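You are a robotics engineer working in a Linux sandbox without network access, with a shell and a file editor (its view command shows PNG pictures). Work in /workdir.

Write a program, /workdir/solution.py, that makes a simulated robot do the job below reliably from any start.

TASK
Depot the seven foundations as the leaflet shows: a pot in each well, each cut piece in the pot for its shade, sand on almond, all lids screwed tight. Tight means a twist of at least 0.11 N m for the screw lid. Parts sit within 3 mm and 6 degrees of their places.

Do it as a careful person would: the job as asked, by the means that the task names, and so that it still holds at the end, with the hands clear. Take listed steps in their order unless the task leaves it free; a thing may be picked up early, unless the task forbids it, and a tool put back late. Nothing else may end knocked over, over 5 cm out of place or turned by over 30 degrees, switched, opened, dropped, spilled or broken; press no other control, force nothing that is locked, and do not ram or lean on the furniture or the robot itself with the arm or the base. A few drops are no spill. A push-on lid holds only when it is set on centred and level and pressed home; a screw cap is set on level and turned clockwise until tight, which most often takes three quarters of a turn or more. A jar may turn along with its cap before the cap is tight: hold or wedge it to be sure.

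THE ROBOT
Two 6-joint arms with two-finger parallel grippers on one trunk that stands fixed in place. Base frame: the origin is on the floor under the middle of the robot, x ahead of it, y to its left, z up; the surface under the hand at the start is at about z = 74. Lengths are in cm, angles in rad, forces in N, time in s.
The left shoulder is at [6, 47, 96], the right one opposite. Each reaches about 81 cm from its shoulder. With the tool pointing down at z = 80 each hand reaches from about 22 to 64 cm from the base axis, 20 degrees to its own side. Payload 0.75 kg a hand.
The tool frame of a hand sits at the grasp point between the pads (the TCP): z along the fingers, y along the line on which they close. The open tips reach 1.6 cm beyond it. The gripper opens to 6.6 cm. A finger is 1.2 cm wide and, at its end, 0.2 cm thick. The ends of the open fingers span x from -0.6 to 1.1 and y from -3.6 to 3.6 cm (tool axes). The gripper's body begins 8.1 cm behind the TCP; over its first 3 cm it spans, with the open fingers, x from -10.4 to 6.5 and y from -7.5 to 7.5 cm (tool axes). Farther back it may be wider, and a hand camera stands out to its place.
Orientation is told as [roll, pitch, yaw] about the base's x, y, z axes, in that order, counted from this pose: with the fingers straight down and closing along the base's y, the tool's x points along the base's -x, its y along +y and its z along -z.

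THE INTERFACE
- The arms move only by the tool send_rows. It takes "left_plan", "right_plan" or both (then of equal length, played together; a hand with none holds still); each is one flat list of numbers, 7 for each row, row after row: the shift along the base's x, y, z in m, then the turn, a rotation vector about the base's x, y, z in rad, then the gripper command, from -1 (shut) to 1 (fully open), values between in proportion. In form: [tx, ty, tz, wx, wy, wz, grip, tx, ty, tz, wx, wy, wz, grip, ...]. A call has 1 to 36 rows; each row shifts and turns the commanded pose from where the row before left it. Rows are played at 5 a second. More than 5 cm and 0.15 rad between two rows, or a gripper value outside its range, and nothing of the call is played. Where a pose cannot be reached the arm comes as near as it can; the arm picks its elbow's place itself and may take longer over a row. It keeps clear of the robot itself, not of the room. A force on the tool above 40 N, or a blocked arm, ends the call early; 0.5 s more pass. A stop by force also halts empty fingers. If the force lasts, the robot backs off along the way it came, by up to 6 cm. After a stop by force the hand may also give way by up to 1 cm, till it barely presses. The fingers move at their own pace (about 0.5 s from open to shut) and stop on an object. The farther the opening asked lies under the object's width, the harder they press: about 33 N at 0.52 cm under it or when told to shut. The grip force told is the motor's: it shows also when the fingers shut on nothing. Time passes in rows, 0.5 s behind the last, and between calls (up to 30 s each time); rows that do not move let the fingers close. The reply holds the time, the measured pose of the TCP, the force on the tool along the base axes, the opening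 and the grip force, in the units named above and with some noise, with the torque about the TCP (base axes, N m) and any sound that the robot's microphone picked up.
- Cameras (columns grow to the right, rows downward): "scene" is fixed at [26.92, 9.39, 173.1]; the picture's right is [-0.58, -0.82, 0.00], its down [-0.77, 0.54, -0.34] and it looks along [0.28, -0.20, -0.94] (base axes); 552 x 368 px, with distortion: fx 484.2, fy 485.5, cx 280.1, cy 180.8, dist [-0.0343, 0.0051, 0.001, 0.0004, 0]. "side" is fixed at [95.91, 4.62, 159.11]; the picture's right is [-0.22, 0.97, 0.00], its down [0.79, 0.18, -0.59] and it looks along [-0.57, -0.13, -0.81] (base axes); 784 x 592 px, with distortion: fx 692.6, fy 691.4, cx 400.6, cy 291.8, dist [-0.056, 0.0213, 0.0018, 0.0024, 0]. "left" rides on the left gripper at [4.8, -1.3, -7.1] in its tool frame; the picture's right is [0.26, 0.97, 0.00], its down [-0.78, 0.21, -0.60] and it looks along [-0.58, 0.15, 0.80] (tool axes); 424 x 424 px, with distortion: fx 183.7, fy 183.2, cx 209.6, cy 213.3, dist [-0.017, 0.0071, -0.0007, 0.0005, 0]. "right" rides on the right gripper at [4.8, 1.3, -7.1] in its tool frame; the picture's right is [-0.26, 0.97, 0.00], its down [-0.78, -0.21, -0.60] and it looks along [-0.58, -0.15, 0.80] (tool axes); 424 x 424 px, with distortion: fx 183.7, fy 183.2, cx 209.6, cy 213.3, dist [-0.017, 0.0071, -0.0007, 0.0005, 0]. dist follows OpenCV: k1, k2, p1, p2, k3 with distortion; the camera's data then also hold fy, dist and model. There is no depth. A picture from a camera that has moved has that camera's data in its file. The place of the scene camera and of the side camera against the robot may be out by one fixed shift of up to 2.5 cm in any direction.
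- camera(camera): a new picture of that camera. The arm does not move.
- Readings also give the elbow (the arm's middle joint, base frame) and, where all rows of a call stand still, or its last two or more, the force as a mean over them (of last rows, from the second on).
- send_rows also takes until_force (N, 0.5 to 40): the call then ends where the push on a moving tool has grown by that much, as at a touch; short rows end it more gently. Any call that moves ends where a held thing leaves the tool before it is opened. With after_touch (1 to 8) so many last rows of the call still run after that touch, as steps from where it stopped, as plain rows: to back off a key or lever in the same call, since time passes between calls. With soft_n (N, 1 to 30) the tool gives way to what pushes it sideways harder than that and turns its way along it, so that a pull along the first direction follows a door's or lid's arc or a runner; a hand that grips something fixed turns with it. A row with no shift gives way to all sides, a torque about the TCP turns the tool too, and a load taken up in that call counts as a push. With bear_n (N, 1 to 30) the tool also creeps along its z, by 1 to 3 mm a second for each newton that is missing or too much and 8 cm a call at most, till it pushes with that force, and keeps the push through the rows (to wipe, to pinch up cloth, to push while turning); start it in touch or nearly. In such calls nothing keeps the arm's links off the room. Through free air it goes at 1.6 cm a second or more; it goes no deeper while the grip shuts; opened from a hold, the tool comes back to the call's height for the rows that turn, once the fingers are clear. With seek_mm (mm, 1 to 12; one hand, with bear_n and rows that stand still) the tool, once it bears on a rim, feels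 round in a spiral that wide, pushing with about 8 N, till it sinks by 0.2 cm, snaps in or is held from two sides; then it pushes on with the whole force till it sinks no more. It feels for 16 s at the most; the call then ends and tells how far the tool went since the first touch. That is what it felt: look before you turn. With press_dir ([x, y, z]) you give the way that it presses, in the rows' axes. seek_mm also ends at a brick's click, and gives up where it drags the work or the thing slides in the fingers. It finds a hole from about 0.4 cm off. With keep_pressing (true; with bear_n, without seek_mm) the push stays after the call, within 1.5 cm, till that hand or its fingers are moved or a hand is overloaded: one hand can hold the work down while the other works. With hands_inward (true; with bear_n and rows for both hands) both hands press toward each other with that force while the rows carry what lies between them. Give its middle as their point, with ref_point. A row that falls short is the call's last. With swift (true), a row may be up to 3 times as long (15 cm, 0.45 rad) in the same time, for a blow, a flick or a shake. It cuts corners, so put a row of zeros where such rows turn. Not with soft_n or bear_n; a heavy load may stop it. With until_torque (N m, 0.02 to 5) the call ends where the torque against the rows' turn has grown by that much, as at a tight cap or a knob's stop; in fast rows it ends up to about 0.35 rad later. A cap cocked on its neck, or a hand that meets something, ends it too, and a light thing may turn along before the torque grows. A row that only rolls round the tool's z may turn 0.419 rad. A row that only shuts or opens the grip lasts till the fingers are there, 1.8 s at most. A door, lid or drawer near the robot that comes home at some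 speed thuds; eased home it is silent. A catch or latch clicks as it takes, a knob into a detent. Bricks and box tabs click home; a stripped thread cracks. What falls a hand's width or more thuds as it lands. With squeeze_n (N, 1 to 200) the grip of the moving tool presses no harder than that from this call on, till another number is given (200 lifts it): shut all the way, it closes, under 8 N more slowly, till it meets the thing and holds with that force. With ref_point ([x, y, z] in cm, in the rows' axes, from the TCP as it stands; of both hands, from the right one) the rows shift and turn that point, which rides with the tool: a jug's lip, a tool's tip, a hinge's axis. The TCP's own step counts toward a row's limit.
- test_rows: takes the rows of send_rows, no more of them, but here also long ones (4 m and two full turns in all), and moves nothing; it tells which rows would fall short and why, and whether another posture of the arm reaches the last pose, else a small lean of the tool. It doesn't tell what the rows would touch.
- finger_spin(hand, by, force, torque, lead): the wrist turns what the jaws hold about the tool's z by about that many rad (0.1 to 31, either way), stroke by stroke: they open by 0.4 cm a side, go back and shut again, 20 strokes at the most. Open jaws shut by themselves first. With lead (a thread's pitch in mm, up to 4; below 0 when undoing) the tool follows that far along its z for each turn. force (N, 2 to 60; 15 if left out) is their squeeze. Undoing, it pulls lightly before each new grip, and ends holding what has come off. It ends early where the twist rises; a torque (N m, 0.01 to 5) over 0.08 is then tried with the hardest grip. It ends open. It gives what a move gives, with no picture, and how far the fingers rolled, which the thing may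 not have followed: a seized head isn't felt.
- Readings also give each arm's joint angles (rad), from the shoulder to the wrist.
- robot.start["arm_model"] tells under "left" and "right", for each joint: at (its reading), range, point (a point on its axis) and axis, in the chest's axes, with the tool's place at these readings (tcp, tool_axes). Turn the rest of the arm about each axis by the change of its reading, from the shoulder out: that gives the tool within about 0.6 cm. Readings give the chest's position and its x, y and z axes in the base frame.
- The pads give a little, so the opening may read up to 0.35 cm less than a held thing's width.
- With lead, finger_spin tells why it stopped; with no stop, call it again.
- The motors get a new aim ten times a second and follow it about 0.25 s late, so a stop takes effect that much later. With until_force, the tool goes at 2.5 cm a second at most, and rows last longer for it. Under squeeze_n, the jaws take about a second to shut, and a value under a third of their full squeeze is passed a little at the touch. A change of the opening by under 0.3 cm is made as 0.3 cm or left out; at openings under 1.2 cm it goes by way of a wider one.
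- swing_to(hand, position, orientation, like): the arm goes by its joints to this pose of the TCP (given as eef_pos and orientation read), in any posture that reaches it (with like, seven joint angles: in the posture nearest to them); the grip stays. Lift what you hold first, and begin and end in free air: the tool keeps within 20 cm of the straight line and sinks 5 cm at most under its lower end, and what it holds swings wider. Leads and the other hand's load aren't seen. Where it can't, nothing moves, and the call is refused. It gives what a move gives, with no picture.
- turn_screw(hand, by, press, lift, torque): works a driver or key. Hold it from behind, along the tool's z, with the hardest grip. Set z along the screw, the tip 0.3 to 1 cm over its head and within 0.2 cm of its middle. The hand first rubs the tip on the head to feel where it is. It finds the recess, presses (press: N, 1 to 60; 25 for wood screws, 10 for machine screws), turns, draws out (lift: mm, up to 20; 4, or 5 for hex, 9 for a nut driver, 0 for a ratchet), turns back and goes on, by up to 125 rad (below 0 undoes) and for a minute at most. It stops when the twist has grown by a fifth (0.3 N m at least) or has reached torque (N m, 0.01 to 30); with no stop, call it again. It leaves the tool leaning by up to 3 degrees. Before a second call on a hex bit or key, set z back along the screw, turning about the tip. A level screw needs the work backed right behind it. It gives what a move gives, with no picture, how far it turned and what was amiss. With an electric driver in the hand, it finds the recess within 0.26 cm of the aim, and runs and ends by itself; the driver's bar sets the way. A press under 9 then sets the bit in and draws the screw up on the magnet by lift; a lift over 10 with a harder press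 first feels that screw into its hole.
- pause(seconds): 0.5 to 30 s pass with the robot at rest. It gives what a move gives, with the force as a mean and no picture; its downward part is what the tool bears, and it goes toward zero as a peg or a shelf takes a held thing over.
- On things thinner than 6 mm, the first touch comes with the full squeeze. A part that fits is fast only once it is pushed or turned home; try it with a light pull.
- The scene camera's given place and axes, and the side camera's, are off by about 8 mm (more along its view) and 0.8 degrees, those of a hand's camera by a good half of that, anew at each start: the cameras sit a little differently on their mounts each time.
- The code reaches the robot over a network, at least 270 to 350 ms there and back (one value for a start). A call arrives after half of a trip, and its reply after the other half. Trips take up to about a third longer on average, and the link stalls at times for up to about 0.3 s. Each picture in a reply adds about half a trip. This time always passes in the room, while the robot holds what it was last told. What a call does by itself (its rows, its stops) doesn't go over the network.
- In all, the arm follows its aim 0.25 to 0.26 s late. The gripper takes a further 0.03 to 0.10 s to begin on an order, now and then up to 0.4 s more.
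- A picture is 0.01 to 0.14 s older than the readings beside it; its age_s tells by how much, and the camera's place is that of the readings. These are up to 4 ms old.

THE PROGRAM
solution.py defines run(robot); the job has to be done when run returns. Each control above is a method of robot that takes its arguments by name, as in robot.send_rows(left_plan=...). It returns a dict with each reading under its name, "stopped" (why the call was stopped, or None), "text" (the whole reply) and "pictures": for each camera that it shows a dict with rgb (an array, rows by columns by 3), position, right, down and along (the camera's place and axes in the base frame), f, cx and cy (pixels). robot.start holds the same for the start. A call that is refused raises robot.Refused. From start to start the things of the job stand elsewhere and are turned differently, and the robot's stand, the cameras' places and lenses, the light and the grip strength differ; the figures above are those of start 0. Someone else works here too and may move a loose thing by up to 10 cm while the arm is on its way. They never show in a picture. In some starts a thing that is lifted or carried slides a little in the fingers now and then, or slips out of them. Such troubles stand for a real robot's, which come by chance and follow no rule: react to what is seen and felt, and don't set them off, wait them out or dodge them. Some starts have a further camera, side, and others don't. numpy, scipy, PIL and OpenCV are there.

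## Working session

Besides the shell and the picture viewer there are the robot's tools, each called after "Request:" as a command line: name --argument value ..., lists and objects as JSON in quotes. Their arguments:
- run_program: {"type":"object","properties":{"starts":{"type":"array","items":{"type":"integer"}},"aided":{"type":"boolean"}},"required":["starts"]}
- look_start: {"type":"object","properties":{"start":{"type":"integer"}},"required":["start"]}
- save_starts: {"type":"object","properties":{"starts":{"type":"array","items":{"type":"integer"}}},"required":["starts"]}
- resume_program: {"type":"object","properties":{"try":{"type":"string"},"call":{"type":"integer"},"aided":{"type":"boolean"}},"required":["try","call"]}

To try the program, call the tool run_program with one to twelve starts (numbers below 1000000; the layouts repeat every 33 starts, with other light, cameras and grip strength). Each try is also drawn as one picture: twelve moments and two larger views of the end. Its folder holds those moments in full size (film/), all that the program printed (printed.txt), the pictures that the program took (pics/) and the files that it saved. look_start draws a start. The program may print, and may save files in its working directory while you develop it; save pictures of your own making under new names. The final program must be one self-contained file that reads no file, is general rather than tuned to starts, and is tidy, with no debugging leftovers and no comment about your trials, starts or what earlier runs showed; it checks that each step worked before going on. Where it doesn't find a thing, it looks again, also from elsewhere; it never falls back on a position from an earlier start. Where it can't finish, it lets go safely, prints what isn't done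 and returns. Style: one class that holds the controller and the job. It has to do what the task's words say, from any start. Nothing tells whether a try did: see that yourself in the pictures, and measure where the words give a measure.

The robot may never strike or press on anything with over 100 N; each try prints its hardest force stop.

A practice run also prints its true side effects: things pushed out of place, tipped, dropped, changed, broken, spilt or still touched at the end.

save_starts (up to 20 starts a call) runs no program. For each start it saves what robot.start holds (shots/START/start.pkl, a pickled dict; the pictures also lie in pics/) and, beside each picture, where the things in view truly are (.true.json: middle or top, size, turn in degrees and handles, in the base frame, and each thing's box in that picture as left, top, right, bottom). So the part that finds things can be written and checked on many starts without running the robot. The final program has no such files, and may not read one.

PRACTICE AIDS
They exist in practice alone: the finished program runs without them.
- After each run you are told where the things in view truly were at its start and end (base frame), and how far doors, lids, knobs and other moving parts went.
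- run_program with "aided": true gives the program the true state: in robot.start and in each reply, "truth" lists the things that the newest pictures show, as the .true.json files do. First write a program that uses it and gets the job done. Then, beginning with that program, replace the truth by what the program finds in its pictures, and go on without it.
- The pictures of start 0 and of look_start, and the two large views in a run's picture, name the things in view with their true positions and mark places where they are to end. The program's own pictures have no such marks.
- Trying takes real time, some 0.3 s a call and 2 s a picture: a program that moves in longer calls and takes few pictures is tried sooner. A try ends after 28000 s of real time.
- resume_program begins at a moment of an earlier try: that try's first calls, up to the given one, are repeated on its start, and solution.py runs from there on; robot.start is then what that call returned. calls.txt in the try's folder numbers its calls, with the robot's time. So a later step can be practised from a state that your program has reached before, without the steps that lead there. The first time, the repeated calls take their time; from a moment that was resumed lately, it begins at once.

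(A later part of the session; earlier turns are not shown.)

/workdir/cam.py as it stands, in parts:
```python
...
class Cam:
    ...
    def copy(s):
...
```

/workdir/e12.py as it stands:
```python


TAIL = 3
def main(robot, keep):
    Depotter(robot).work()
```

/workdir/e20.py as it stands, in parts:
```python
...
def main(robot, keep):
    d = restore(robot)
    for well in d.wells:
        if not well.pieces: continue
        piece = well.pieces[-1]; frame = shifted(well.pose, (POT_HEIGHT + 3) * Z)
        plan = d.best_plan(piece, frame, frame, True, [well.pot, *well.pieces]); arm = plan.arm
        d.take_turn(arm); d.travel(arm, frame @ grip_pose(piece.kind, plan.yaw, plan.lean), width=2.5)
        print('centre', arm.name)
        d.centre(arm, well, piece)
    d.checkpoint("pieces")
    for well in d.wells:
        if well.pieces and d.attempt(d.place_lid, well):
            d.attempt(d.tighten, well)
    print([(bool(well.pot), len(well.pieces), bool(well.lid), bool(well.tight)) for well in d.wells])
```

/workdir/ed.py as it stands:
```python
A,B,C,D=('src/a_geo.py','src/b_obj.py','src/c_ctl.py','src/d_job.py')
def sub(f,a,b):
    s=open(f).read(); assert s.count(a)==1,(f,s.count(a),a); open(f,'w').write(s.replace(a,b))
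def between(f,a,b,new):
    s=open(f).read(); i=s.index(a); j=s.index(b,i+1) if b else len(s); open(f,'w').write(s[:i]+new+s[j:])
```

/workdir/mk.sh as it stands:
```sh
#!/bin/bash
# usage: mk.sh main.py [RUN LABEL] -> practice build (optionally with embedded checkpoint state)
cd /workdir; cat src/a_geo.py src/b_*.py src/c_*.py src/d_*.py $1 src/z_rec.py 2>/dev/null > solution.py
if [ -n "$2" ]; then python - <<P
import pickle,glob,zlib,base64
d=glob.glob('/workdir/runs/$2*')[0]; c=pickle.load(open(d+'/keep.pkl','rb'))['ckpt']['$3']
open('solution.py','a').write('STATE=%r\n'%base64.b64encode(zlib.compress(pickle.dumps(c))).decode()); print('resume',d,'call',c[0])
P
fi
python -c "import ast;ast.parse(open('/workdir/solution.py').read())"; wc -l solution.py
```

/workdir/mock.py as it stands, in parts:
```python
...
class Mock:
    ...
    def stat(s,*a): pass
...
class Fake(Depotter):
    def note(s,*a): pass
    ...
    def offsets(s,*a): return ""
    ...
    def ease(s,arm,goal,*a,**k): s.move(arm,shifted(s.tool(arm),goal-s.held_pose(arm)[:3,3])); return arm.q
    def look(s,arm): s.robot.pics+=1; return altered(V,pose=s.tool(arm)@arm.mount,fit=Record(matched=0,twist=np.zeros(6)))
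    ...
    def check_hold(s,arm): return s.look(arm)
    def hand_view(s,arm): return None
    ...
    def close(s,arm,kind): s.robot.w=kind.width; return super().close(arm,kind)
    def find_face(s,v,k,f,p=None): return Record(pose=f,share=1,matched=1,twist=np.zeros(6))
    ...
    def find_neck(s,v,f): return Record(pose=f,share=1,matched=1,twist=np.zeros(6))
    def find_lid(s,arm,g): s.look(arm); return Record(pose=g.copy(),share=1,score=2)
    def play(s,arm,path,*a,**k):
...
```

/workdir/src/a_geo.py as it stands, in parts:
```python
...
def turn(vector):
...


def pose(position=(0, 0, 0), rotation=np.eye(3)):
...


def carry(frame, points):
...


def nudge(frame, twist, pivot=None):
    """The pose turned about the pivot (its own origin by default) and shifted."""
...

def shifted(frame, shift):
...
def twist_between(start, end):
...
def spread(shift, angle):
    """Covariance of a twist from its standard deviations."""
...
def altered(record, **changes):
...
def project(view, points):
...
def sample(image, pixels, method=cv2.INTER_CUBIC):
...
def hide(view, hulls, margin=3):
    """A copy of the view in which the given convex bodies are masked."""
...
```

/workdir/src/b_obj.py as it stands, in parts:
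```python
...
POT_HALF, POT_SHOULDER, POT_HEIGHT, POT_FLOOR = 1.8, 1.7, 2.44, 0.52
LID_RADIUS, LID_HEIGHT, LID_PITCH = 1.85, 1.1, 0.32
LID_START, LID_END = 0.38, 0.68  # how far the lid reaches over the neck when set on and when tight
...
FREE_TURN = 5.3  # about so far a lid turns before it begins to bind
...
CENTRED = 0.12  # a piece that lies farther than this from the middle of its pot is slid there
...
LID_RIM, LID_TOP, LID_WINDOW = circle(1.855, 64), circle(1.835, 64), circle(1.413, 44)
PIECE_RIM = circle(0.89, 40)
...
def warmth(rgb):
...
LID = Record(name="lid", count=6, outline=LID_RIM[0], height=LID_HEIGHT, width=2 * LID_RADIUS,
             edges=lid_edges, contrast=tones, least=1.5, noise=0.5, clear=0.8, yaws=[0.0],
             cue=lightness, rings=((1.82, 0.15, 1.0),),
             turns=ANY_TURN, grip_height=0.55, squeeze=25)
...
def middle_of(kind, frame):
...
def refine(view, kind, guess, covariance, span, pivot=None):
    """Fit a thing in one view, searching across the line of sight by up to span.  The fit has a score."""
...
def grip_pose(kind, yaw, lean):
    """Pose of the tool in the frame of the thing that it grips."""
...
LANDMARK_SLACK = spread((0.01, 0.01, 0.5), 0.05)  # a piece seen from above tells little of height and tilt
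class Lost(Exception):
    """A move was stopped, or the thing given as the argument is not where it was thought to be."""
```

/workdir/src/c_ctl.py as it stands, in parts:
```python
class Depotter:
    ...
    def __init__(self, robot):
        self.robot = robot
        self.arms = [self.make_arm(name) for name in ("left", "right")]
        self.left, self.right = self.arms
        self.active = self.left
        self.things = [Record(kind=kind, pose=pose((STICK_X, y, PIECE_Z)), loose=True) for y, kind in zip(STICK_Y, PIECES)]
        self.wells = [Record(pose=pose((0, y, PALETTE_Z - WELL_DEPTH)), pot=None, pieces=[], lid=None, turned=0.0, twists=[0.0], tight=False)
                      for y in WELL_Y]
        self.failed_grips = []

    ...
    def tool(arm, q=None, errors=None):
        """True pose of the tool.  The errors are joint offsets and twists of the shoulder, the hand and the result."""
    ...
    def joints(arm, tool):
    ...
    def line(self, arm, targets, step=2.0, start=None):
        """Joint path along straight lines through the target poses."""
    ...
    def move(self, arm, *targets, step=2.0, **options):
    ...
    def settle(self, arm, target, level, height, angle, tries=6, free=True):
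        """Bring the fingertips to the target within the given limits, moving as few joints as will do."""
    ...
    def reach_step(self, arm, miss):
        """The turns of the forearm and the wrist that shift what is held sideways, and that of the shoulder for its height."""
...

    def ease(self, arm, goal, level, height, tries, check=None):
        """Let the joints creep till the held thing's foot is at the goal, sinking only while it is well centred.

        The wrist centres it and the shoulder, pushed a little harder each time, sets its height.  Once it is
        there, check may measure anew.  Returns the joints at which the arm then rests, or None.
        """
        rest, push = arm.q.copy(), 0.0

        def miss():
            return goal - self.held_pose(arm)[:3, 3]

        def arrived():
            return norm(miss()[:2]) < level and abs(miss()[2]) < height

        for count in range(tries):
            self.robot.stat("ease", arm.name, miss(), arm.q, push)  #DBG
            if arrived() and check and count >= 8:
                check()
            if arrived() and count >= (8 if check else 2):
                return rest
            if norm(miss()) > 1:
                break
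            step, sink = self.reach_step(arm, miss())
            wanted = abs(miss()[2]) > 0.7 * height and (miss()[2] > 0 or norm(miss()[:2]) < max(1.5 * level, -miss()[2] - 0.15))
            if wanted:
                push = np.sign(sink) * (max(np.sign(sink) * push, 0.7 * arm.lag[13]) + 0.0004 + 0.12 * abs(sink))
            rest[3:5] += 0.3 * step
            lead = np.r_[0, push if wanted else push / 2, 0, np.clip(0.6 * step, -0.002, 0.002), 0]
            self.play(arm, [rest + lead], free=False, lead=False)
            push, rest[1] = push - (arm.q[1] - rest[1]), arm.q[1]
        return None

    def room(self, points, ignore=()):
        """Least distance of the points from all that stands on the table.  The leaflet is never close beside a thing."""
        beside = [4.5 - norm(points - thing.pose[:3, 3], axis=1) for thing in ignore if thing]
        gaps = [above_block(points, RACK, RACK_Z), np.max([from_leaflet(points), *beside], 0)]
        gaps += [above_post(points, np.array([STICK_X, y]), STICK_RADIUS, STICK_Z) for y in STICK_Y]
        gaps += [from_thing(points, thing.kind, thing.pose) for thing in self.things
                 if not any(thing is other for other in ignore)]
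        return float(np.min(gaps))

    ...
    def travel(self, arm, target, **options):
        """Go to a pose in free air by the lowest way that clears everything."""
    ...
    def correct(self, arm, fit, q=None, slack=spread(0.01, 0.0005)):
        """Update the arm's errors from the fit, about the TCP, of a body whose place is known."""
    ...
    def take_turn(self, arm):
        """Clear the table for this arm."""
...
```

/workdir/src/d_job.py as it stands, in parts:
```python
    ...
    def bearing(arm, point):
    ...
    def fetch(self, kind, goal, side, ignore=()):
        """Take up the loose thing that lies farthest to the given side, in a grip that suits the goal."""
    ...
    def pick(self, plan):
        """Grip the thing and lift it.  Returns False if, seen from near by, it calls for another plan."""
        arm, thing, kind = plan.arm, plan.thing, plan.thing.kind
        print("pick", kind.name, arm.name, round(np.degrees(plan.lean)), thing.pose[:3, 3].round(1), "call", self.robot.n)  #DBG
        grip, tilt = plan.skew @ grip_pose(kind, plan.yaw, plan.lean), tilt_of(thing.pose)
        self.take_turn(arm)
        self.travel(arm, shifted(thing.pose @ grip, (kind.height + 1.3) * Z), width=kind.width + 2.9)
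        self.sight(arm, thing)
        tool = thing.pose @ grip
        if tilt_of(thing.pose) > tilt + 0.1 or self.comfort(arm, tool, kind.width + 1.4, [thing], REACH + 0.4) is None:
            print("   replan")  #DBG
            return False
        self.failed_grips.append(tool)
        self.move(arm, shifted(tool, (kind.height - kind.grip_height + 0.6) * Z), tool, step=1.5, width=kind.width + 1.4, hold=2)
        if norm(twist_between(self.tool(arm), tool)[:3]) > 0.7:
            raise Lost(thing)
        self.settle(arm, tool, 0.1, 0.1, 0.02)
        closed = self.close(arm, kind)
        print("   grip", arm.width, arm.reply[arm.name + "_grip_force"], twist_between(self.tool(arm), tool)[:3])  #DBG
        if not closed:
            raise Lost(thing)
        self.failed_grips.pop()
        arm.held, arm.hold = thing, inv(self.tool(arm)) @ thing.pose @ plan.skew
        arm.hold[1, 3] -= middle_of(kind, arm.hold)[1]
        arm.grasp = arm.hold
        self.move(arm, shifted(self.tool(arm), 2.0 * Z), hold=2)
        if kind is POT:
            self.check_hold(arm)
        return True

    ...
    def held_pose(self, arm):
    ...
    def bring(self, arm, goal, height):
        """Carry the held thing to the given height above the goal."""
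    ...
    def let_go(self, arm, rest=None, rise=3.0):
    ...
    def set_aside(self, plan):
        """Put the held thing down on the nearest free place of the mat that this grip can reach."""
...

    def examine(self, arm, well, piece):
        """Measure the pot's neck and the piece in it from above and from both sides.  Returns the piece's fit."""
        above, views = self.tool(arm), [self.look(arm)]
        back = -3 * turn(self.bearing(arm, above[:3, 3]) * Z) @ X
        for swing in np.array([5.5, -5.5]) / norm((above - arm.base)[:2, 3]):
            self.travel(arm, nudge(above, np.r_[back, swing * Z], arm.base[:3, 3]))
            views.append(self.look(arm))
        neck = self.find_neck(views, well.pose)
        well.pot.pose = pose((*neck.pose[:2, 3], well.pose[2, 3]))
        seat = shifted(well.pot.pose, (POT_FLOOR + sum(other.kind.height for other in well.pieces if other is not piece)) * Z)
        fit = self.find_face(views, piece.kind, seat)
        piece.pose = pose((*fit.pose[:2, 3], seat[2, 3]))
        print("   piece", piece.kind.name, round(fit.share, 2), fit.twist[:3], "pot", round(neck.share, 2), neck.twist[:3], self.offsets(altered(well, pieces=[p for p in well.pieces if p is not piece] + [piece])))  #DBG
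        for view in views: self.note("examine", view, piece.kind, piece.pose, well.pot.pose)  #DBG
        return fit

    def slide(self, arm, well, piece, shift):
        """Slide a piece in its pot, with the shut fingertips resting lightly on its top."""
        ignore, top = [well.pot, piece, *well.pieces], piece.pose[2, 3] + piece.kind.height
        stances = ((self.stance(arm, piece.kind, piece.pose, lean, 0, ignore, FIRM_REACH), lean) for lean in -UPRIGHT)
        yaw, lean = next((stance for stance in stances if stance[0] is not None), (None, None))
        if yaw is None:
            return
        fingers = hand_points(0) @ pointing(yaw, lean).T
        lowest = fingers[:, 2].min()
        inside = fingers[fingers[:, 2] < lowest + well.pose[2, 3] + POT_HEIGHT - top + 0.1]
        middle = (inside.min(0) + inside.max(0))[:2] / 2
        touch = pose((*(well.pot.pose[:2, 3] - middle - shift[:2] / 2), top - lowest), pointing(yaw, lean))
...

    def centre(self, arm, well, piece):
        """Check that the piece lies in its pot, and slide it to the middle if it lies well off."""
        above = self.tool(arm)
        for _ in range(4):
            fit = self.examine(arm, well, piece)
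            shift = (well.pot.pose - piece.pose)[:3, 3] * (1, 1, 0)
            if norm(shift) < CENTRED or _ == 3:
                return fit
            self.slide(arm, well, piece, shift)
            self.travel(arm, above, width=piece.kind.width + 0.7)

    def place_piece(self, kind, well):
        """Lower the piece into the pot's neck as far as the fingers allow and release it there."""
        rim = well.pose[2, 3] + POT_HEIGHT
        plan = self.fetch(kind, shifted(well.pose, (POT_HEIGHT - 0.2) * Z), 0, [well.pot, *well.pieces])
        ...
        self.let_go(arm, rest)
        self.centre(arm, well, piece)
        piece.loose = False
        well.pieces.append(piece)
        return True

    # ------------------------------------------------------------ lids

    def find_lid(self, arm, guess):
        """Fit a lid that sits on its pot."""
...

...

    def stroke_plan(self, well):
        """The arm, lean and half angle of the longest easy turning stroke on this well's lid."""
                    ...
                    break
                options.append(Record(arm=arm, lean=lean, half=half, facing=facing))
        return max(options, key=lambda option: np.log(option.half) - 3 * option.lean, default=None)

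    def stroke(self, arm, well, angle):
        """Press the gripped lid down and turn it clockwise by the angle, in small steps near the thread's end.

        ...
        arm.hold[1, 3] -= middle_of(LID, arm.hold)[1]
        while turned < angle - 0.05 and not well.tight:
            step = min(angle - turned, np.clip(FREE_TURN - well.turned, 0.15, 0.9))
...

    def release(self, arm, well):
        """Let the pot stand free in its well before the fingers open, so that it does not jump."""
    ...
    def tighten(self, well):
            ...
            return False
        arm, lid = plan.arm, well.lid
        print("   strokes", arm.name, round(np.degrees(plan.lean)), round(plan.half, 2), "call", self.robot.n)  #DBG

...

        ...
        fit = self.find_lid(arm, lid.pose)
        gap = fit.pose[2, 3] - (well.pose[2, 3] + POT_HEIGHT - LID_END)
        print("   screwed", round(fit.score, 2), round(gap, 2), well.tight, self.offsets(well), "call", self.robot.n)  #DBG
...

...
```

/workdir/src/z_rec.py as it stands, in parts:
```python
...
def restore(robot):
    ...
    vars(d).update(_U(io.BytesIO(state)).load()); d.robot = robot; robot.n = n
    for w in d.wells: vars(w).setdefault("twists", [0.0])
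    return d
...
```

```bash
cd /workdir && cat > p2.py <<'E'
from ed import *
between(C,'    def ease(self','    def room(self','''    def ease(self, arm, goal, level, height, tries, check=None):
        """Let the joints creep till the held thing's foot is at the goal, sinking only while it is well centred.

        The wrist centres it and the shoulder, pushed a little harder each time, sets its height.  Now and then
        check may measure anew.  Returns the joints at which the arm then rests, or None.
        """
        rest, push = arm.q.copy(), 0.0
        for count in range(tries):
            if check and count % 8 == 7:
                check()
            miss = goal - self.held_pose(arm)[:3, 3]
            self.robot.stat("ease", arm.name, miss, arm.q, push)  #DBG
            if norm(miss[:2]) < level and abs(miss[2]) < height and count >= 2:
                return rest
            if norm(miss) > 1:
                break
            step, sink = self.reach_step(arm, miss)
            wanted = abs(miss[2]) > 0.9 * height and (miss[2] > 0 or norm(miss[:2]) < max(1.3 * level, -miss[2] - 0.15))
            if wanted:
                push = np.sign(sink) * (max(np.sign(sink) * push, 0.7 * arm.lag[13]) + 0.0003 + 0.1 * abs(sink))
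            rest[3:5] += 0.3 * step
            self.play(arm, [rest + (push if wanted else push / 2) * np.eye(6)[1]], free=False, lead=False)
            push, rest[1] = push - (arm.q[1] - rest[1]), arm.q[1]
        return None

''')
between(D,'    def examine(self','    def slide(self','''    def examine(self, arm, well):
        """Measure the pot's neck and the top piece in it from above and from both sides."""
        above, views, piece = self.tool(arm), [self.look(arm)], well.pieces[-1]
        back = -3 * turn(self.bearing(arm, above[:3, 3]) * Z) @ X
        for swing in np.array([5.5, -5.5]) / norm((above - arm.base)[:2, 3]):
            self.travel(arm, nudge(above, np.r_[back, swing * Z], arm.base[:3, 3]))
            views.append(self.look(arm))
        neck = self.find_neck(views, well.pose)
        well.pot.pose = pose((*neck.pose[:2, 3], well.pose[2, 3]))
        seat = shifted(well.pot.pose, (POT_FLOOR + sum(lower.kind.height for lower in well.pieces[:-1])) * Z)
        fit = self.find_face(views, piece.kind, seat)
        piece.pose = pose((*fit.pose[:2, 3], seat[2, 3]))
        print("   piece", piece.kind.name, round(fit.share, 2), fit.twist[:3], "pot", round(neck.share, 2), neck.twist[:3], self.offsets(well))  #DBG
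        for view in views: self.note("examine", view, piece.kind, piece.pose, well.pot.pose)  #DBG
        face = project(views[0], carry(piece.pose, PIECE_RIM[0] / 2 + piece.kind.height * Z))
        if np.median(warmth(sample(views[0].rgb, face))) < 15:
            raise Lost(well.pieces.pop())

''')
sub(D,'''    def slide(self, arm, well, piece, shift):
        """Slide a piece in its pot, with the shut fingertips resting lightly on its top."""
        ignore, top = [well.pot, piece, *well.pieces], piece.pose[2, 3] + piece.kind.height
''','''    def slide(self, arm, well, shift):
        """Slide the pieces in a pot, with the shut fingertips resting lightly on their top."""
        piece = well.pieces[-1]
        ignore, top = [well.pot, *well.pieces], piece.pose[2, 3] + piece.kind.height
''')
between(D,'    def centre(self','    def place_piece','''    def centre(self, arm, well):
        """From above a pot, check that its pieces lie in the middle, and slide them there if not."""
        above, piece = self.tool(arm), well.pieces[-1]
        self.examine(arm, well)
        for _ in range(4):
            shift = np.mean([(well.pot.pose - each.pose)[:3, 3] for each in well.pieces], 0) * (1, 1, 0)
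            if norm(shift) < CENTRED:
                break
            before = piece.pose
            self.slide(arm, well, shift)
            self.travel(arm, above, width=piece.kind.width + 0.7)
            self.examine(arm, well)
            for lower in well.pieces[:-1]:
                lower.pose = shifted(lower.pose, (piece.pose - before)[:3, 3])

''')
sub(D,'''        self.centre(arm, well, piece)
        piece.loose = False
        well.pieces.append(piece)
''','''        piece.loose = False
        well.pieces.append(piece)
        self.centre(arm, well)
''')
between(D,'    def find_lid(self','    def stroke_plan','''    def find_lid(self, view, guess):
        """Fit a lid that sits on its pot."""
        fit = refine(view, LID, guess, spread((0.1, 0.1, 0.2), 0.03), 0.4)
        self.note("rest", view, LID, fit.pose, guess)  #DBG
        return fit

    def find_under(self, view, lid_pose, piece, pivot=None):
        """Fit the piece that shows through a lid's window."""
        window = hide(altered(view, hidden=0 * view.hidden), [carry(lid_pose, LID_WINDOW[0] * 0.9 + LID_HEIGHT * Z)], 0)
        fit = self.find_face([altered(view, hidden=1 - window.hidden)], piece.kind, piece.pose, pivot)
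        print("   under", round(fit.share, 2), fit.matched, fit.twist[:2])  #DBG
        return fit

    def sight_through_lid(self, arm, well):
        """Measure the held lid and, as a landmark, the piece under it."""
        view = self.check_hold(arm)
        fit = self.find_under(view, self.held_pose(arm), well.pieces[-1], self.tool(arm)[:3, 3])
        if fit.matched > 12 and norm(fit.twist[:2]) < 0.15:
            self.correct(arm, fit, slack=LANDMARK_SLACK)

    def hover(self, arm, well, top):
        """Centre the held lid and bring its skirt just over the neck.  Returns the joints at rest there, or None."""
        for _ in range(3):
            self.check_hold(arm)
            self.move(arm, shifted(top, 0.8 * Z) @ inv(arm.hold), step=0.7, hold=2)
            self.move(arm, shifted(top, 0.35 * Z) @ inv(arm.hold), step=0.7, hold=2)
            self.sight_through_lid(arm, well)
            n = self.robot.n  #DBG
            rest = self.ease(arm, top[:3, 3] - 0.14 * Z, 0.055, 0.11, 80, partial(self.sight_through_lid, arm, well))
            print("   hover", twist_between(top, self.held_pose(arm)), "tries", self.robot.n - n, "call", self.robot.n)  #DBG
            if rest is not None:
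                return rest
            self.move(arm, shifted(top, 1.6 * Z) @ inv(arm.hold), hold=2)
        return None

    def place_lid(self, well):
        """Let a lid settle on the thread by itself.  If that shifts the piece, take the lid off again."""
        rim, piece = shifted(well.pose, POT_HEIGHT * Z), well.pieces[-1]
        plan = self.fetch(LID, shifted(rim, -LID_START * Z), 1, [well.pot, *well.pieces])
        if not plan:
            return False
        arm, lid = plan.arm, plan.thing
        top = pose((*well.pot.pose[:2, 3], rim[2, 3]), plan.goal[:3, :3])
        self.bring(arm, top, 1.6)
        rest = self.hover(arm, well, top)
        if rest is None:
            self.set_aside(plan)
            return False
        self.note("hover", self.hand_view(arm), LID, self.held_pose(arm), top)  #DBG
        self.let_go(arm, rest, 2.0)
        view, above = self.look(arm), self.tool(arm)
        fit = self.find_lid(view, shifted(top, -LID_START * Z))
        print("   rest", round(fit.score, 2), twist_between(top, fit.pose)[:5], self.offsets(well))  #DBG
        if fit.score < LID.clear:
            raise Lost(lid)
        lid.pose, lid.loose, well.lid = pose((*fit.pose[:2, 3], top[2, 3] - LID_START)), False, lid
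        under = self.find_under(view, lid.pose, piece)
        if under.matched > 8 and norm((under.pose - lid.pose)[:2, 3]) < 2 * CENTRED - 0.02:
            return True
        print("REDO", (under.pose - lid.pose)[:2, 3])  #DBG
        self.take_off(well)
        self.take_turn(arm)
        self.travel(arm, above, width=piece.kind.width + 0.7)
        self.centre(arm, well)
        return False

''')
sub(D,'options.append(Record(arm=arm, lean=lean, half=half, facing=facing))','options.append(Record(arm=arm, thing=well.lid, lean=lean, half=half, facing=facing))')
between(D,'    def stroke(self','        while turned < angle','''    def lid_grip(self, plan, yaw, height=0.0):
        return shifted(plan.thing.pose, height * Z) @ grip_pose(LID, plan.facing + yaw, plan.lean)

    def grip_lid(self, plan, well, yaw):
        """From just above it, close the fingers on a lid that sits on its pot."""
        arm, lid = plan.arm, well.lid
        fit = self.find_lid(self.look(arm), lid.pose)
        print("      lid", round(fit.score, 2), twist_between(lid.pose, fit.pose)[:5], self.offsets(well))  #DBG
        if fit.score > LID.clear:
            lid.pose[:2, 3] = well.pose[:2, 3] + np.clip(fit.pose[:2, 3] - well.pose[:2, 3], -0.07, 0.07)
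        self.move(arm, self.lid_grip(plan, yaw), hold=2)
        self.settle(arm, self.lid_grip(plan, yaw), 0.06, 0.12, 0.02)
        if not self.close(arm, LID):
            raise Lost(None)
        arm.hold = inv(self.tool(arm)) @ lid.pose
        arm.hold[1, 3] -= middle_of(LID, arm.hold)[1]
        arm.grasp = arm.hold

    def take_off(self, well):
        """Undo a lid that has only been set on, and put it aside."""
        plan = self.stroke_plan(well)
        if not plan:
            return
        arm, lid = plan.arm, well.lid
        self.take_turn(arm)
        self.travel(arm, self.lid_grip(plan, -0.3, 1.6), width=LID.width + 1.2)
        self.grip_lid(plan, well, -0.3)
        undone = [nudge(lid.pose, part * np.r_[0.4 * Z, 0.6 * Z]) for part in np.linspace(0.1, 1, 10)]
        self.play(arm, [self.joints(arm, frame @ inv(arm.hold)) for frame in undone], hold=1, free=False)
        arm.held, lid.loose, well.lid = lid, True, None
        self.set_aside(altered(plan, yaw=plan.facing - 0.3))

    def stroke(self, arm, well, angle):
        """Press the gripped lid down and turn it clockwise by the angle, in small steps near the thread's end.

        Returns the angle turned, which is less if the lid has become tight.
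        """
        lid, turned = well.lid, 0.0
''')
between(D,'''        arm, lid = plan.arm, well.lid
        print("   strokes"''','        gap = fit.pose','''        arm = plan.arm
        print("   strokes", arm.name, round(np.degrees(plan.lean)), round(plan.half, 2), "call", self.robot.n)  #DBG
        self.take_turn(arm)
        self.travel(arm, self.lid_grip(plan, plan.half, 1.6), width=LID.width + 1.2)
        while True:
            self.grip_lid(plan, well, plan.half)
            yaw = plan.half - self.stroke(arm, well, 2 * plan.half)
            self.release(arm, well)
            if well.tight or well.turned > 2 * FREE_TURN:
                break
            yaws = np.linspace(yaw, plan.half, int((plan.half - yaw) / 0.14) + 2)
            self.play(arm, [self.joints(arm, self.lid_grip(plan, yaw, 0.3)) for yaw in yaws], hold=2)
        self.move(arm, shifted(self.tool(arm), 2.0 * Z), hold=2)
        self.travel(arm, self.lid_grip(plan, 0, 2.2))
        fit = self.find_lid(self.look(arm), well.lid.pose)
''')
sub('mock.py',"def find_lid(s,arm,g): s.look(arm); return","def examine(s,arm,well): well.pieces[-1].pose=shifted(well.pot.pose,(0.2*np.random.rand(),0,0.52))\n    def find_under(s,v,l,p): return Record(pose=shifted(l,0.25*np.random.rand()*X),matched=20)\n    def find_lid(s,arm,g): return")
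E
python p2.py && time python mock.py 34 2>&1 | grep -v "^      \|^   " | cut -c1-150 | tail -22
```

```text
pick pot right 12 [-12.3  12.   74.8] call 46
pick pot left 9 [16.2 33.4 74. ] call 59
pick pot left 0 [-9.7 34.  74.1] call 72
pick cocoa piece left -28 [ 9.6 15.  81.1] call 84
pick chestnut piece left -28 [ 9.6 10.  81.1] call 102
pick amber piece right -34 [ 9.6  5.  81.1] call 115
pick toffee piece right -28 [ 9.6  0.  81.1] call 141
pick honey piece right -28 [ 9.6 -5.  81.1] call 163
pick almond piece right -28 [  9.6 -10.   81.1] call 176
pick sand piece right -28 [  9.6 -15.   81.1] call 203
pick lid left -34 [-9.5 -9.1 74.8] call 214
pick lid left -34 [-19.3 -13.9  74. ] call 253
pick lid right -28 [  1.1 -22.6  74.8] call 299
CLOSE -0.04 [  1.92 -22.89  76.81] move pick
pick lid right -28 [ -4.8 -24.2  74.9] call 347
relay [-12.3   6.   74.8] -28.0 0.0
pick lid right 3 [ 11.9 -27.4  74.9] call 390
pick lid right -28 [-12.3   6.   74.8] call 400
pick lid right -28 [  1.3 -31.7  73.9] call 435
CLOSE 0.14 [  2.17 -31.55  75.92] move pick
[(True, 1, True, True), (True, 1, True, True), (True, 1, True, True), (True, 1, True, True), (True, 1, True, True), (True, 2, True, True)]
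#### calls 472 pics 102 s 1022.0 cpu 36
real	0m36.680s
user	0m36.659s
sys	0m0.105s
```

```bash
cd /workdir && cat > p3.py <<'E'
from ed import *
sub(D,'''        self.move(arm, shifted(tool, (kind.height - kind.grip_height + 0.6) * Z), tool, step=1.5, width=kind.width + 1.4, hold=2)
''','''        descent = self.line(arm, [shifted(tool, (kind.height - kind.grip_height + 0.6) * Z), tool], 1.5)
        self.play(arm, [arm.q] * 3 + descent, width=kind.width + 1.4, hold=2)
''')
sub(D,'''        if under.matched > 8 and norm((under.pose - lid.pose)[:2, 3]) < 2 * CENTRED - 0.02:
            return True
''','''        well.set_ons += 1
        if well.set_ons > 3 or under.matched > 8 and norm((under.pose - lid.pose)[:2, 3]) < 0.21:
            return True
''')
sub(C,'lid=None, turned=0.0,','lid=None, set_ons=0, turned=0.0,')
sub('src/z_rec.py','vars(w).setdefault("twists", [0.0])','vars(w).setdefault("twists", [0.0]); vars(w).setdefault("set_ons", 0)')
E
python p3.py && python mock.py 51 2>&1 | tail -2 && ./mk.sh e12.py
```

```text
[(True, 1, True, True), (True, 1, True, True), (True, 1, True, True), (True, 1, True, True), (True, 1, True, True), (True, 2, True, True)]
#### calls 517 pics 112 s 1145.9 cpu 43
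1700 solution.py
```

Request:
run_program --starts '[115,118,121,127,131,141]' --aided true

```text
start 115: the program ran to its end; ended at 2181 s after 1253 calls; force stops 0; side effects: none; picture: runs/032_start115/film.png
truly, at the start (base frame, cm): square pot middle [57.2, 18.4, 75.7], turned -89.0 degrees; square pot middle [43.1, 14.8, 76.0], turned -88.0 degrees; square pot middle [44.9, 23.0, 75.2], turned -140.0 degrees; square pot middle [38.1, -9.2, 76.0], turned -131.0 degrees; square pot middle [31.6, 6.3, 75.7], turned 68.0 degrees; square pot middle [38.2, -18.3, 76.0], turned 50.0 degrees; cut cocoa piece middle [57.6, 4.5, 81.6], turned -90.0 degrees; cut chestnut piece middle [57.6, -0.5, 81.5], turned -90.0 degrees; cut amber piece middle [57.6, -5.5, 81.5], turned -90.0 degrees; cut toffee piece middle [57.6, -10.5, 81.5], turned -90.0 degrees; cut honey piece middle [57.6, -15.5, 81.5], turned -90.0 degrees; cut almond piece middle [57.6, -20.5, 81.5], turned -90.0 degrees; cut sand piece middle [57.6, -25.5, 81.5], turned -90.0 degrees; screw lid middle [68.7, -42.2, 74.5], turned 28.0 degrees; screw lid middle [50.0, -34.8, 75.3], turned -90.0 degrees; screw lid middle [44.2, -37.3, 75.3], turned -146.0 degrees
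truly, at the end (base frame, cm): square pot middle [48.0, -1.0, 76.4], turned 178.0 degrees; square pot middle [48.0, -7.3, 76.4], turned 88.0 degrees; square pot middle [48.0, 5.3, 76.4], turned -91.0 degrees; square pot middle [48.0, -19.9, 76.4], turned 178.0 degrees; square pot middle [48.0, -13.6, 76.4], turned -2.0 degrees; square pot middle [48.0, -26.2, 76.4], turned -1.0 degrees; cut cocoa piece middle [48.0, 5.3, 76.2], turned -102.0 degrees; cut chestnut piece middle [47.9, -1.0, 76.2], turned -79.0 degrees; cut honey piece middle [47.9, -19.9, 76.2], turned 68.0 degrees; cut almond piece middle [48.0, -26.2, 76.2], turned 69.0 degrees; cut sand piece middle [47.9, -26.3, 77.1], turned 97.0 degrees; screw lid middle [48.0, -19.9, 77.5], turned 147.0 degrees; screw lid middle [48.0, -1.0, 77.5], turned 51.0 degrees; screw lid middle [48.0, -13.6, 77.5], turned 52.0 degrees; screw lid middle [48.0, -26.2, 77.5], turned -166.0 degrees; screw lid middle [48.0, 5.3, 77.5], turned 129.0 degrees
   screwed 1.5 -0.07 True TRUE 0,0/-1,-1 call 1252
[(True, 1, True, True), (True, 1, True, True), (True, 1, True, True), (True, 1, True, True), (True, 1, True, True), (True, 2, True, True)]

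start 118: the program ran to its end; ended at 1913 s after 1057 calls; force stops 0; side effects: none; picture: runs/032_start118/film.png
truly, at the start (base frame, cm): square pot middle [71.9, 25.2, 75.2], turned -35.0 degrees; square pot middle [48.7, 20.7, 76.0], turned 120.0 degrees; square pot middle [30.0, 17.7, 75.2], turned 25.0 degrees; square pot middle [58.5, 31.6, 75.2], turned -156.0 degrees; square pot middle [36.3, 30.4, 75.2], turned -92.0 degrees; square pot middle [34.2, -3.7, 76.0], turned -100.0 degrees; cut cocoa piece middle [57.6, 9.5, 81.6], turned -90.0 degrees; cut chestnut piece middle [57.6, 4.5, 81.5], turned -90.0 degrees; cut amber piece middle [57.6, -0.5, 81.5], turned -90.0 degrees; cut toffee piece middle [57.6, -5.5, 81.5], turned -90.0 degrees; cut honey piece middle [57.6, -10.5, 81.5], turned -90.0 degrees; cut almond piece middle [57.6, -15.5, 81.5], turned -90.0 degrees; cut sand piece middle [57.6, -20.5, 81.5], turned -90.0 degrees; screw lid middle [38.1, -15.6, 75.3], turned 93.0 degrees; screw lid middle [50.0, -29.8, 75.3], turned -90.0 degrees; screw lid middle [43.2, -29.8, 75.3], turned -90.0 degrees
truly, at the end (base frame, cm): square pot middle [48.0, -2.3, 76.4], turned 178.0 degrees; square pot middle [48.0, -8.6, 76.4], turned 88.0 degrees; square pot middle [47.9, -14.9, 76.4], turned -2.0 degrees; square pot middle [48.0, 10.3, 76.4], turned 179.0 degrees; square pot middle [48.0, 4.0, 76.4], turned 178.0 degrees; square pot middle [47.9, -21.2, 76.4], turned 178.0 degrees; cut cocoa piece middle [47.9, 10.4, 76.2], turned 19.0 degrees; cut chestnut piece middle [48.0, 4.0, 76.2], turned -93.0 degrees; cut amber piece middle [47.8, -2.2, 76.2], turned -91.0 degrees; cut toffee piece middle [47.9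, -8.6, 76.2], turned -92.0 degrees; cut honey piece middle [47.8, -14.9, 76.2], turned 168.0 degrees; cut almond piece middle [47.9, -21.1, 76.2], turned 49.0 degrees; cut sand piece middle [47.7, -21.2, 77.1], turned 49.0 degrees; screw lid middle [48.0, 10.3, 77.5], turned -179.0 degrees; screw lid middle [48.0, -2.3, 77.5], turned 148.0 degrees; screw lid middle [48.0, -8.6, 77.5], turned 120.0 degrees
   screwed 1.51 -0.22 True TRUE 0,1/-2,0 call 1056
[(True, 1, True, True), (True, 1, True, True), (True, 1, True, True), (True, 1, True, True), (True, 1, True, True), (True, 2, True, True)]

start 121: the program ran to its end; ended at 1842 s after 1016 calls; force stops 0; side effects: none; picture: runs/032_start121/film.png
truly, at the start (base frame, cm): square pot middle [46.1, 20.5, 75.2], turned 5.0 degrees; square pot middle [60.3, 7.2, 76.0], turned 132.0 degrees; square pot middle [42.5, -4.3, 76.0], turned 90.0 degrees; square pot middle [67.1, 10.4, 75.7], turned -92.0 degrees; square pot middle [38.1, -19.0, 76.0], turned -21.0 degrees; square pot middle [35.8, 2.8, 75.6], turned -146.0 degrees; cut cocoa piece middle [62.6, -0.5, 81.6], turned -90.0 degrees; cut chestnut piece middle [62.6, -5.5, 81.5], turned -90.0 degrees; cut amber piece middle [62.6, -10.5, 81.5], turned -90.0 degrees; cut toffee piece middle [62.6, -15.5, 81.5], turned -90.0 degrees; cut honey piece middle [62.6, -20.5, 81.5], turned -90.0 degrees; cut almond piece middle [62.6, -25.5, 81.5], turned -90.0 degrees; cut sand piece middle [62.6, -30.5, 81.5], turned -90.0 degrees; screw lid middle [66.2, -47.5, 74.5], turned -124.0 degrees; screw lid middle [53.9, -38.4, 75.3], turned -179.0 degrees; screw lid middle [48.2, -39.8, 75.3], turned -90.0 degrees
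truly, at the end (base frame, cm): square pot middle [52.9, -6.0, 76.4], turned -92.0 degrees; square pot middle [52.9, -12.3, 76.4], turned 88.0 degrees; square pot middle [52.9, -24.9, 76.4], turned -2.0 degrees; square pot middle [67.3, 10.4, 75.6], turned -90.0 degrees; square pot middle [44.9, -31.7, 76.0], turned -101.0 degrees; square pot middle [53.0, -18.6, 76.4], turned 179.0 degrees; cut cocoa piece middle [62.6, -0.5, 81.6], turned -90.0 degrees; cut chestnut piece middle [52.9, -6.1, 76.2], turned -93.0 degrees; cut amber piece middle [52.9, -12.4, 76.2], turned -61.0 degrees; cut toffee piece middle [52.9, -18.6, 76.2], turned -62.0 degrees; cut honey piece middle [52.9, -24.9, 76.2], turned 127.0 degrees; cut almond piece middle [44.8, -31.5, 75.8], turned 60.0 degrees; cut sand piece middle [44.7, -31.7, 76.7], turned 38.0 degrees; screw lid middle [44.9, -31.7, 77.4], turned -152.0 degrees; screw lid middle [53.0, -18.6, 77.5], turned 51.0 degrees; screw lid middle [52.9, -24.9, 77.5], turned 8.0 degrees
LOST None  [  0.18 -15.74  79.49] call 1013
[(False, 0, False, False), (True, 1, True, True), (True, 1, True, True), (True, 1, True, True), (True, 1, True, True), (True, 1, True, False)]

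start 127: the program ran to its end; ended at 1797 s after 655 calls; force stops 0; side effects: none; picture: runs/032_start127/film.png
truly, at the start (base frame, cm): square pot middle [37.5, -9.8, 76.0], turned 158.0 degrees; square pot middle [41.6, 23.4, 75.2], turned -1.0 degrees; square pot middle [61.6, 18.0, 75.7], turned 30.0 degrees; square pot middle [32.1, 18.6, 75.7], turned -80.0 degrees; square pot middle [30.1, 11.9, 75.2], turned -80.0 degrees; square pot middle [30.6, -6.2, 75.6], turned -48.0 degrees; cut cocoa piece middle [57.6, 4.5, 81.6], turned -90.0 degrees; cut chestnut piece middle [57.6, -0.5, 81.5], turned -90.0 degrees; cut amber piece middle [57.6, -5.5, 81.5], turned -90.0 degrees; cut toffee piece middle [57.6, -10.5, 81.5], turned -90.0 degrees; cut honey piece middle [57.6, -15.5, 81.5], turned -90.0 degrees; cut almond piece middle [57.6, -20.5, 81.5], turned -90.0 degrees; cut sand piece middle [57.6, -25.5, 81.5], turned -90.0 degrees; screw lid middle [38.8, -43.7, 74.5], turned 14.0 degrees; screw lid middle [50.0, -33.6, 75.3], turned 0.0 degrees; screw lid middle [43.2, -34.8, 75.3], turned -90.0 degrees
truly, at the end (base frame, cm): square pot middle [48.0, 5.3, 76.4], turned -90.0 degrees; square pot middle [41.6, 23.4, 75.2], turned -1.0 degrees; square pot middle [61.6, 18.0, 75.7], turned 30.0 degrees; square pot middle [32.1, 18.6, 75.7], turned -80.0 degrees; square pot middle [30.1, 11.9, 75.2], turned -80.0 degrees; square pot middle [48.0, -1.0, 76.4], turned 0.0 degrees; cut cocoa piece middle [48.0, 5.3, 76.2], turned -99.0 degrees; cut chestnut piece middle [48.1, -1.1, 76.2], turned -99.0 degrees; cut amber piece middle [57.6, -5.5, 81.5], turned -90.0 degrees; cut toffee piece middle [57.6, -10.5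, 81.5], turned -90.0 degrees; cut honey piece middle [57.6, -15.5, 81.5], turned -90.0 degrees; cut almond piece middle [57.6, -20.5, 81.5], turned -90.0 degrees; cut sand piece middle [57.6, -25.5, 81.5], turned -90.0 degrees; screw lid middle [38.8, -43.7, 74.5], turned 14.0 degrees; screw lid middle [50.0, -33.6, 75.3], turned 0.0 degrees; screw lid middle [43.2, -34.8, 75.3], turned -90.0 degrees
found lid [-15.6  -5.8  74.6] 21 1.4 0.65
[(True, 1, False, False), (True, 1, False, False), (False, 0, False, False), (False, 0, False, False), (False, 0, False, False), (False, 0, False, False)]

start 131: the program ran to its end; ended at 1764 s after 1044 calls; force stops 0; side effects: none; picture: runs/032_start131/film.png
truly, at the start (base frame, cm): square pot middle [38.1, 22.1, 75.2], turned -35.0 degrees; square pot middle [56.4, 18.6, 75.2], turned 65.0 degrees; square pot middle [38.2, -24.3, 76.0], turned -3.0 degrees; square pot middle [49.5, 19.0, 75.2], turned 139.0 degrees; square pot middle [30.9, -30.9, 75.2], turned 86.0 degrees; square pot middle [29.9, -14.4, 75.2], turned 157.0 degrees; cut cocoa piece middle [57.6, -0.5, 81.6], turned -90.0 degrees; cut chestnut piece middle [57.6, -5.5, 81.5], turned -90.0 degrees; cut amber piece middle [57.6, -10.5, 81.5], turned -90.0 degrees; cut toffee piece middle [57.6, -15.5, 81.5], turned -90.0 degrees; cut honey piece middle [57.6, -20.5, 81.5], turned -90.0 degrees; cut almond piece middle [57.6, -25.5, 81.5], turned -90.0 degrees; cut sand piece middle [57.6, -30.5, 81.5], turned -90.0 degrees; screw lid middle [66.0, -40.4, 74.5], turned -148.0 degrees; screw lid middle [49.9, -43.2, 75.3], turned -152.0 degrees; screw lid middle [43.2, -39.8, 75.3], turned -90.0 degrees
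truly, at the end (base frame, cm): square pot middle [48.0, 0.3, 76.4], turned -180.0 degrees; square pot middle [48.0, -12.3, 76.4], turned -2.0 degrees; square pot middle [48.0, -24.9, 76.4], turned -1.0 degrees; square pot middle [48.0, -6.0, 76.4], turned -91.0 degrees; square pot middle [47.9, -31.2, 76.4], turned 89.0 degrees; square pot middle [47.9, -18.6, 76.4], turned 89.0 degrees; cut cocoa piece middle [57.6, -0.5, 81.6], turned -90.0 degrees; cut chestnut piece middle [47.9, -6.0, 76.2], turned -113.0 degrees; cut amber piece middle [48.0, -12.3, 76.2], turned -180.0 degrees; cut toffee piece middle [47.9, -18.5, 76.2], turned 38.0 degrees; cut honey piece middle [47.7, -25.0, 76.2], turned 60.0 degrees; cut almond piece middle [47.9, -31.2, 76.2], turned 79.0 degrees; cut sand piece middle [47.9, -31.1, 77.1], turned -160.0 degrees; screw lid middle [48.0, -24.9, 77.5], turned -38.0 degrees; screw lid middle [47.9, -31.2, 77.5], turned -161.0 degrees; screw lid middle [47.9, -18.6, 77.5], turned 120.0 degrees
   screwed 1.43 -0.15 True TRUE 0,0/0,1 call 1043
[(True, 0, False, False), (True, 1, True, True), (True, 1, True, True), (True, 1, True, True), (True, 1, True, True), (True, 2, True, True)]

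start 141: the program ran to its end; ended at 2327 s after 1299 calls; force stops 0; side effects: none; picture: runs/032_start141/film.png
truly, at the start (base frame, cm): square pot middle [51.9, 32.3, 75.2], turned -78.0 degrees; square pot middle [47.1, 21.3, 76.0], turned 69.0 degrees; square pot middle [67.2, 19.6, 75.2], turned -50.0 degrees; square pot middle [37.1, 3.0, 76.0], turned 126.0 degrees; square pot middle [31.2, 15.5, 75.7], turned -126.0 degrees; square pot middle [32.6, 27.2, 75.2], turned -39.0 degrees; cut cocoa piece middle [57.6, 9.5, 81.6], turned -90.0 degrees; cut chestnut piece middle [57.6, 4.5, 81.5], turned -90.0 degrees; cut amber piece middle [57.6, -0.5, 81.5], turned -90.0 degrees; cut toffee piece middle [57.6, -5.5, 81.5], turned -90.0 degrees; cut honey piece middle [57.6, -10.5, 81.5], turned -90.0 degrees; cut almond piece middle [57.6, -15.5, 81.5], turned -90.0 degrees; cut sand piece middle [57.6, -20.5, 81.5], turned -90.0 degrees; screw lid middle [46.9, -40.0, 74.5], turned 69.0 degrees; screw lid middle [50.0, -29.8, 75.3], turned -90.0 degrees; screw lid middle [43.2, -29.8, 75.3], turned -90.0 degrees
truly, at the end (base frame, cm): square pot middle [47.9, 10.1, 76.4], turned -91.0 degrees; square pot middle [47.9, -3.4, 76.9], turned 87.0 degrees; square pot middle [49.8, -11.5, 77.1], turned 174.0 degrees; square pot middle [48.0, -21.4, 76.4], turned -90.0 degrees; square pot middle [48.0, -15.1, 76.4], turned 179.0 degrees; square pot middle [47.9, 3.9, 76.4], turned 0.0 degrees; cut cocoa piece middle [47.8, 10.0, 76.2], turned -126.0 degrees; cut chestnut piece middle [48.0, 3.9, 76.2], turned -99.0 degrees; cut amber piece middle [48.0, -3.1, 76.6], turned -60.0 degrees; cut toffee piece middle [50.1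, -11.7, 76.9], turned 177.0 degrees; cut honey piece middle [47.9, -15.2, 76.2], turned 136.0 degrees; cut almond piece middle [48.0, -21.4, 76.2], turned 83.0 degrees; cut sand piece middle [47.9, -21.4, 77.1], turned 50.0 degrees; screw lid middle [49.8, -11.5, 78.3], turned 22.0 degrees; screw lid middle [48.4, 0.2, 76.4], turned 153.0 degrees; screw lid middle [51.8, 1.8, 76.0], turned 148.0 degrees
LOST None  [-0.22 -3.13 79.19] call 1296
[(True, 1, True, True), (True, 1, True, True), (True, 1, True, False), (True, 1, True, False), (True, 1, False, False), (True, 2, False, False)]
```

```bash
cd /workdir; cat > lg.sh <<'E'
#!/bin/bash
# lg.sh RUN [from-pattern] : condensed log
sed -n "/${2:-.}/,\$p" runs/$1*/out.txt | grep -v "^      [0-9]*\.[0-9]*:\|under\|^   hold\|let go\|^      release\|^      lid\|^   sight\|^   grip\|^   at \|inserted\|^   neck" | cut -c1-${W:-125}
E
chmod +x lg.sh; cut -c1-140 runs/032_start127/out.txt | head -75
```

```text
left fingers 111 0.99 | 250 0.88; 296 0.86; 324 0.87; 301 0.82; 131 0.86; 72 0.96; 137 0.85; 250 0.87
right fingers 61 0.54 | 303 0.99; 284 0.99; 361 0.95; 345 0.9; 145 0.81; 32 0.48; 158 0.84; 292 0.94
found pot [-6.4 33.9 74.1] 0 1.14 0.74
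found pot [-10.4   0.6  74.7] 0 1.15 0.72
found pot [-17.9  22.4  74.1] 0 1.1 0.68
found pot [-17.1   4.2  74.4] 12 1.09 0.65
found pot [13.5 28.4 74.5] 18 1.03 0.41
found pot [-15.7  29.4  74. ] 0 0.76 0.57
found lid [-18.  -27.7  73.9] 0 1.51 0.79
found lid [ -9.  -32.9  74.1] 0 1.41 0.88
found lid [  0.5 -31.6  74. ] 0 1.45 0.8
found lid [-15.6  -6.   74.5] 20 1.18 0.66
found lid [ -4.6 -24.   74.8] 0 1.05 0.62
found lid [  2.  -23.1  74.8] 0 1.0 0.57
== checkpoint ready 35
pick pot right 0 [-10.4   0.6  74.7] call 35
   sight 1.73 [-0.07  0.09  0.06] 243
   grip 0.0 5.7 [0.02 0.07 0.  ]
LOST pot  [-10.44   0.88  77.7 ] call 42
search pot right
found pot [-10.5   0.7  74.8] 0 1.74 0.8
pick pot right 0 [-10.5   0.7  74.8] call 52
   sight 1.72 [ 0.02 -0.03 -0.06] 284
   grip 0.0 6.7 [-0.02 -0.07 -0.13]
LOST pot  [-10.23   0.68  77.81] call 57
search pot right
found pot [-10.5   0.7  74.8] 0 1.73 0.8
pick pot right 0 [-10.5   0.7  74.8] call 67
   sight 1.64 [ 0.03 -0.01 -0.03] 101
   grip 0.0 6.9 [ 0.11 -0.08 -0.06]
LOST pot  [-10.81   0.87  77.77] call 72
search pot right
found pot [-10.5   0.7  74.8] 0 1.71 0.8
pick pot right 21 [-10.5   0.7  74.8] call 82
   sight 1.58 [ 0.03 -0.   -0.1 ] 198
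   grip 0.0 8.5 [0.04 0.16 0.19]
LOST pot  [-10.62   0.32  77.49] call 86
search pot right
found pot [-10.5   0.7  74.8] 0 1.73 0.8
pick pot right 21 [-10.5   0.7  74.8] call 96
   sight 0.87 [ 0.13  0.07 -0.01] 35
   grip 0.0 10.6 [0.01 0.08 0.05]
LOST pot  [-10.16   0.6   77.71] call 102
search pot right
found pot [-10.5   0.7  74.8] 0 1.72 0.8
pick pot right 21 [-10.5   0.7  74.8] call 112
   sight 1.69 [ 0.05 -0.03 -0.09] 215
   grip 0.0 6.2 [ 0.08 -0.    0.03]
LOST pot  [-10.76   0.77  77.65] call 117
search pot right
found pot [-10.5   0.7  74.8] 0 1.75 0.8
pick pot right 42 [-10.5   0.7  74.8] call 127
   sight 1.49 [ 0.05  0.04 -0.06] 145
   grip 0.0 7.9 [-0.01  0.09 -0.02]
LOST pot  [-10.73  -0.05  77.61] call 133
search pot right
found pot [-10.5   0.7  74.8] 0 1.75 0.8
pick pot right 42 [-10.5   0.7  74.8] call 143
   sight 0.57 [ 0.34 -0.09 -0.05] 21
LOST pot  [-9.76  0.46 81.27] call 146
search pot right
found pot [-10.5   0.7  74.8] 0 1.76 0.8
pick pot right 42 [-10.5   0.7  74.8] call 156
   sight 0.48 [ 0.37 -0.1  -0.08] 23
LOST pot  [-9.83  0.42 81.37] call 159
search pot right
found pot [-10.5   0.7  74.8] 0 1.77 0.8
pick pot right 42 [-10.5   0.7  74.8] call 169
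   sight 0.87 [ 0.72 -0.24 -0.03] 23
   grip 0.0 25.9 [0.   0.05 0.15]
LOST pot  [-9.1   0.14 77.45] call 176
search pot right
found pot [-10.5   0.7  74.8] 0 1.75 0.8
relay [-10.5  10.5  74.8] 42.0 0.0
pick pot left 33 [-10.5   0.7  74.8] call 186
```

```bash
cd /workdir && ./lg.sh 032_start131 "checkpoint pots" | head -16; echo ......; ./lg.sh 032_start121 "checkpoint ready" | head -24
```

```text
== checkpoint pots 215
pick cocoa piece left -34 [ 9.6 15.  81.1] call 215
LOST cocoa piece  [ 9.26 15.8  83.86] call 226
search cocoa piece left
found cocoa piece [ 12.8 -10.3  74.8] 0 0.75 0.7
pick chestnut piece right -28 [ 9.6 10.  81.1] call 233
   piece chestnut piece 0.84 [0.08 0.02 0.  ] pot 0.57 [0.03 0.04 0.01] TRUE 1,0
pick amber piece right -28 [ 9.6  5.  81.1] call 282
   piece amber piece 0.94 [ 0.08 -0.05 -0.  ] pot 0.58 [-0.05 -0.04 -0.  ] TRUE 0,0
pick toffee piece right -28 [ 9.6  0.  81.1] call 305
   piece toffee piece 0.86 [ 0.04  0.04 -0.  ] pot 0.62 [ 0.04  0.03 -0.  ] TRUE 0,0
pick honey piece right -28 [ 9.6 -5.  81.1] call 331
   piece honey piece 0.69 [-0.37 -0.04 -0.  ] pot 0.56 [ 0.05  0.06 -0.  ] TRUE -4,0
      touch 0 [0.01 0.06 0.1 ] [-3.6, -2.2, 8.5] shift [ 0.37  0.04 -0.  ]
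      slid 3 [ 0.01 -0.06  0.01] [-3.6, -1.3, 9.6] call 362
   piece honey piece 0.52 [ 0.13  0.07 -0.  ] pot 0.55 [ 0.06  0.08 -0.  ] TRUE 1,1
......
== checkpoint ready 35
pick pot right 0 [-14.9  -3.5  74.8] call 35
pick pot right 0 [-10.5  11.2  74.9] call 52
pick pot right 0 [-16.9  18.3  74.5] call 75
relay [-12.3  13.5  74.8] None 0.0
pick pot left 27 [ 7.4 22.7 74.7] call 93
pick pot right 0 [-12.2  13.6  74.8] call 106
relay [-12.3  13.5  74.8] None -0.34289780745545134
pick pot left 54 [13.8 26.  74.5] call 124
   replan
relay [-10.5  19.5  74.8] None 0.0
pick pot left 0 [-6.9 36.  74.1] call 127
pick pot right 15 [-10.5  19.5  74.8] call 140
== checkpoint pots 161
pick chestnut piece right -34 [ 9.6 10.  81.1] call 161
   piece chestnut piece 0.89 [ 0.02 -0.05  0.  ] pot 0.71 [0.01 0.01 0.  ] TRUE 0,-1
pick amber piece right -28 [ 9.6  5.  81.1] call 206
   piece amber piece 0.87 [0.03 0.05 0.  ] pot 0.62 [ 0.07 -0.01 -0.02] TRUE 0,0
pick toffee piece right -28 [ 9.6  0.  81.1] call 238
   piece toffee piece 0.96 [-0.04  0.05  0.  ] pot 0.62 [-0.02 -0.08 -0.03] TRUE -1,1
pick honey piece right -28 [ 9.6 -5.  81.1] call 262
   piece honey piece 0.73 [-0.13 -0.    0.  ] pot 0.68 [ 0.06 -0.09  0.04] TRUE -2,1
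      touch 0 [0.2 0.1 0.1] [0.2, 0.4, 6.3] shift [ 0.13  0.   -0.  ]
      slid 3 [ 0.01 -0.    0.01] [2.0, 2.0, 7.4] call 299
```

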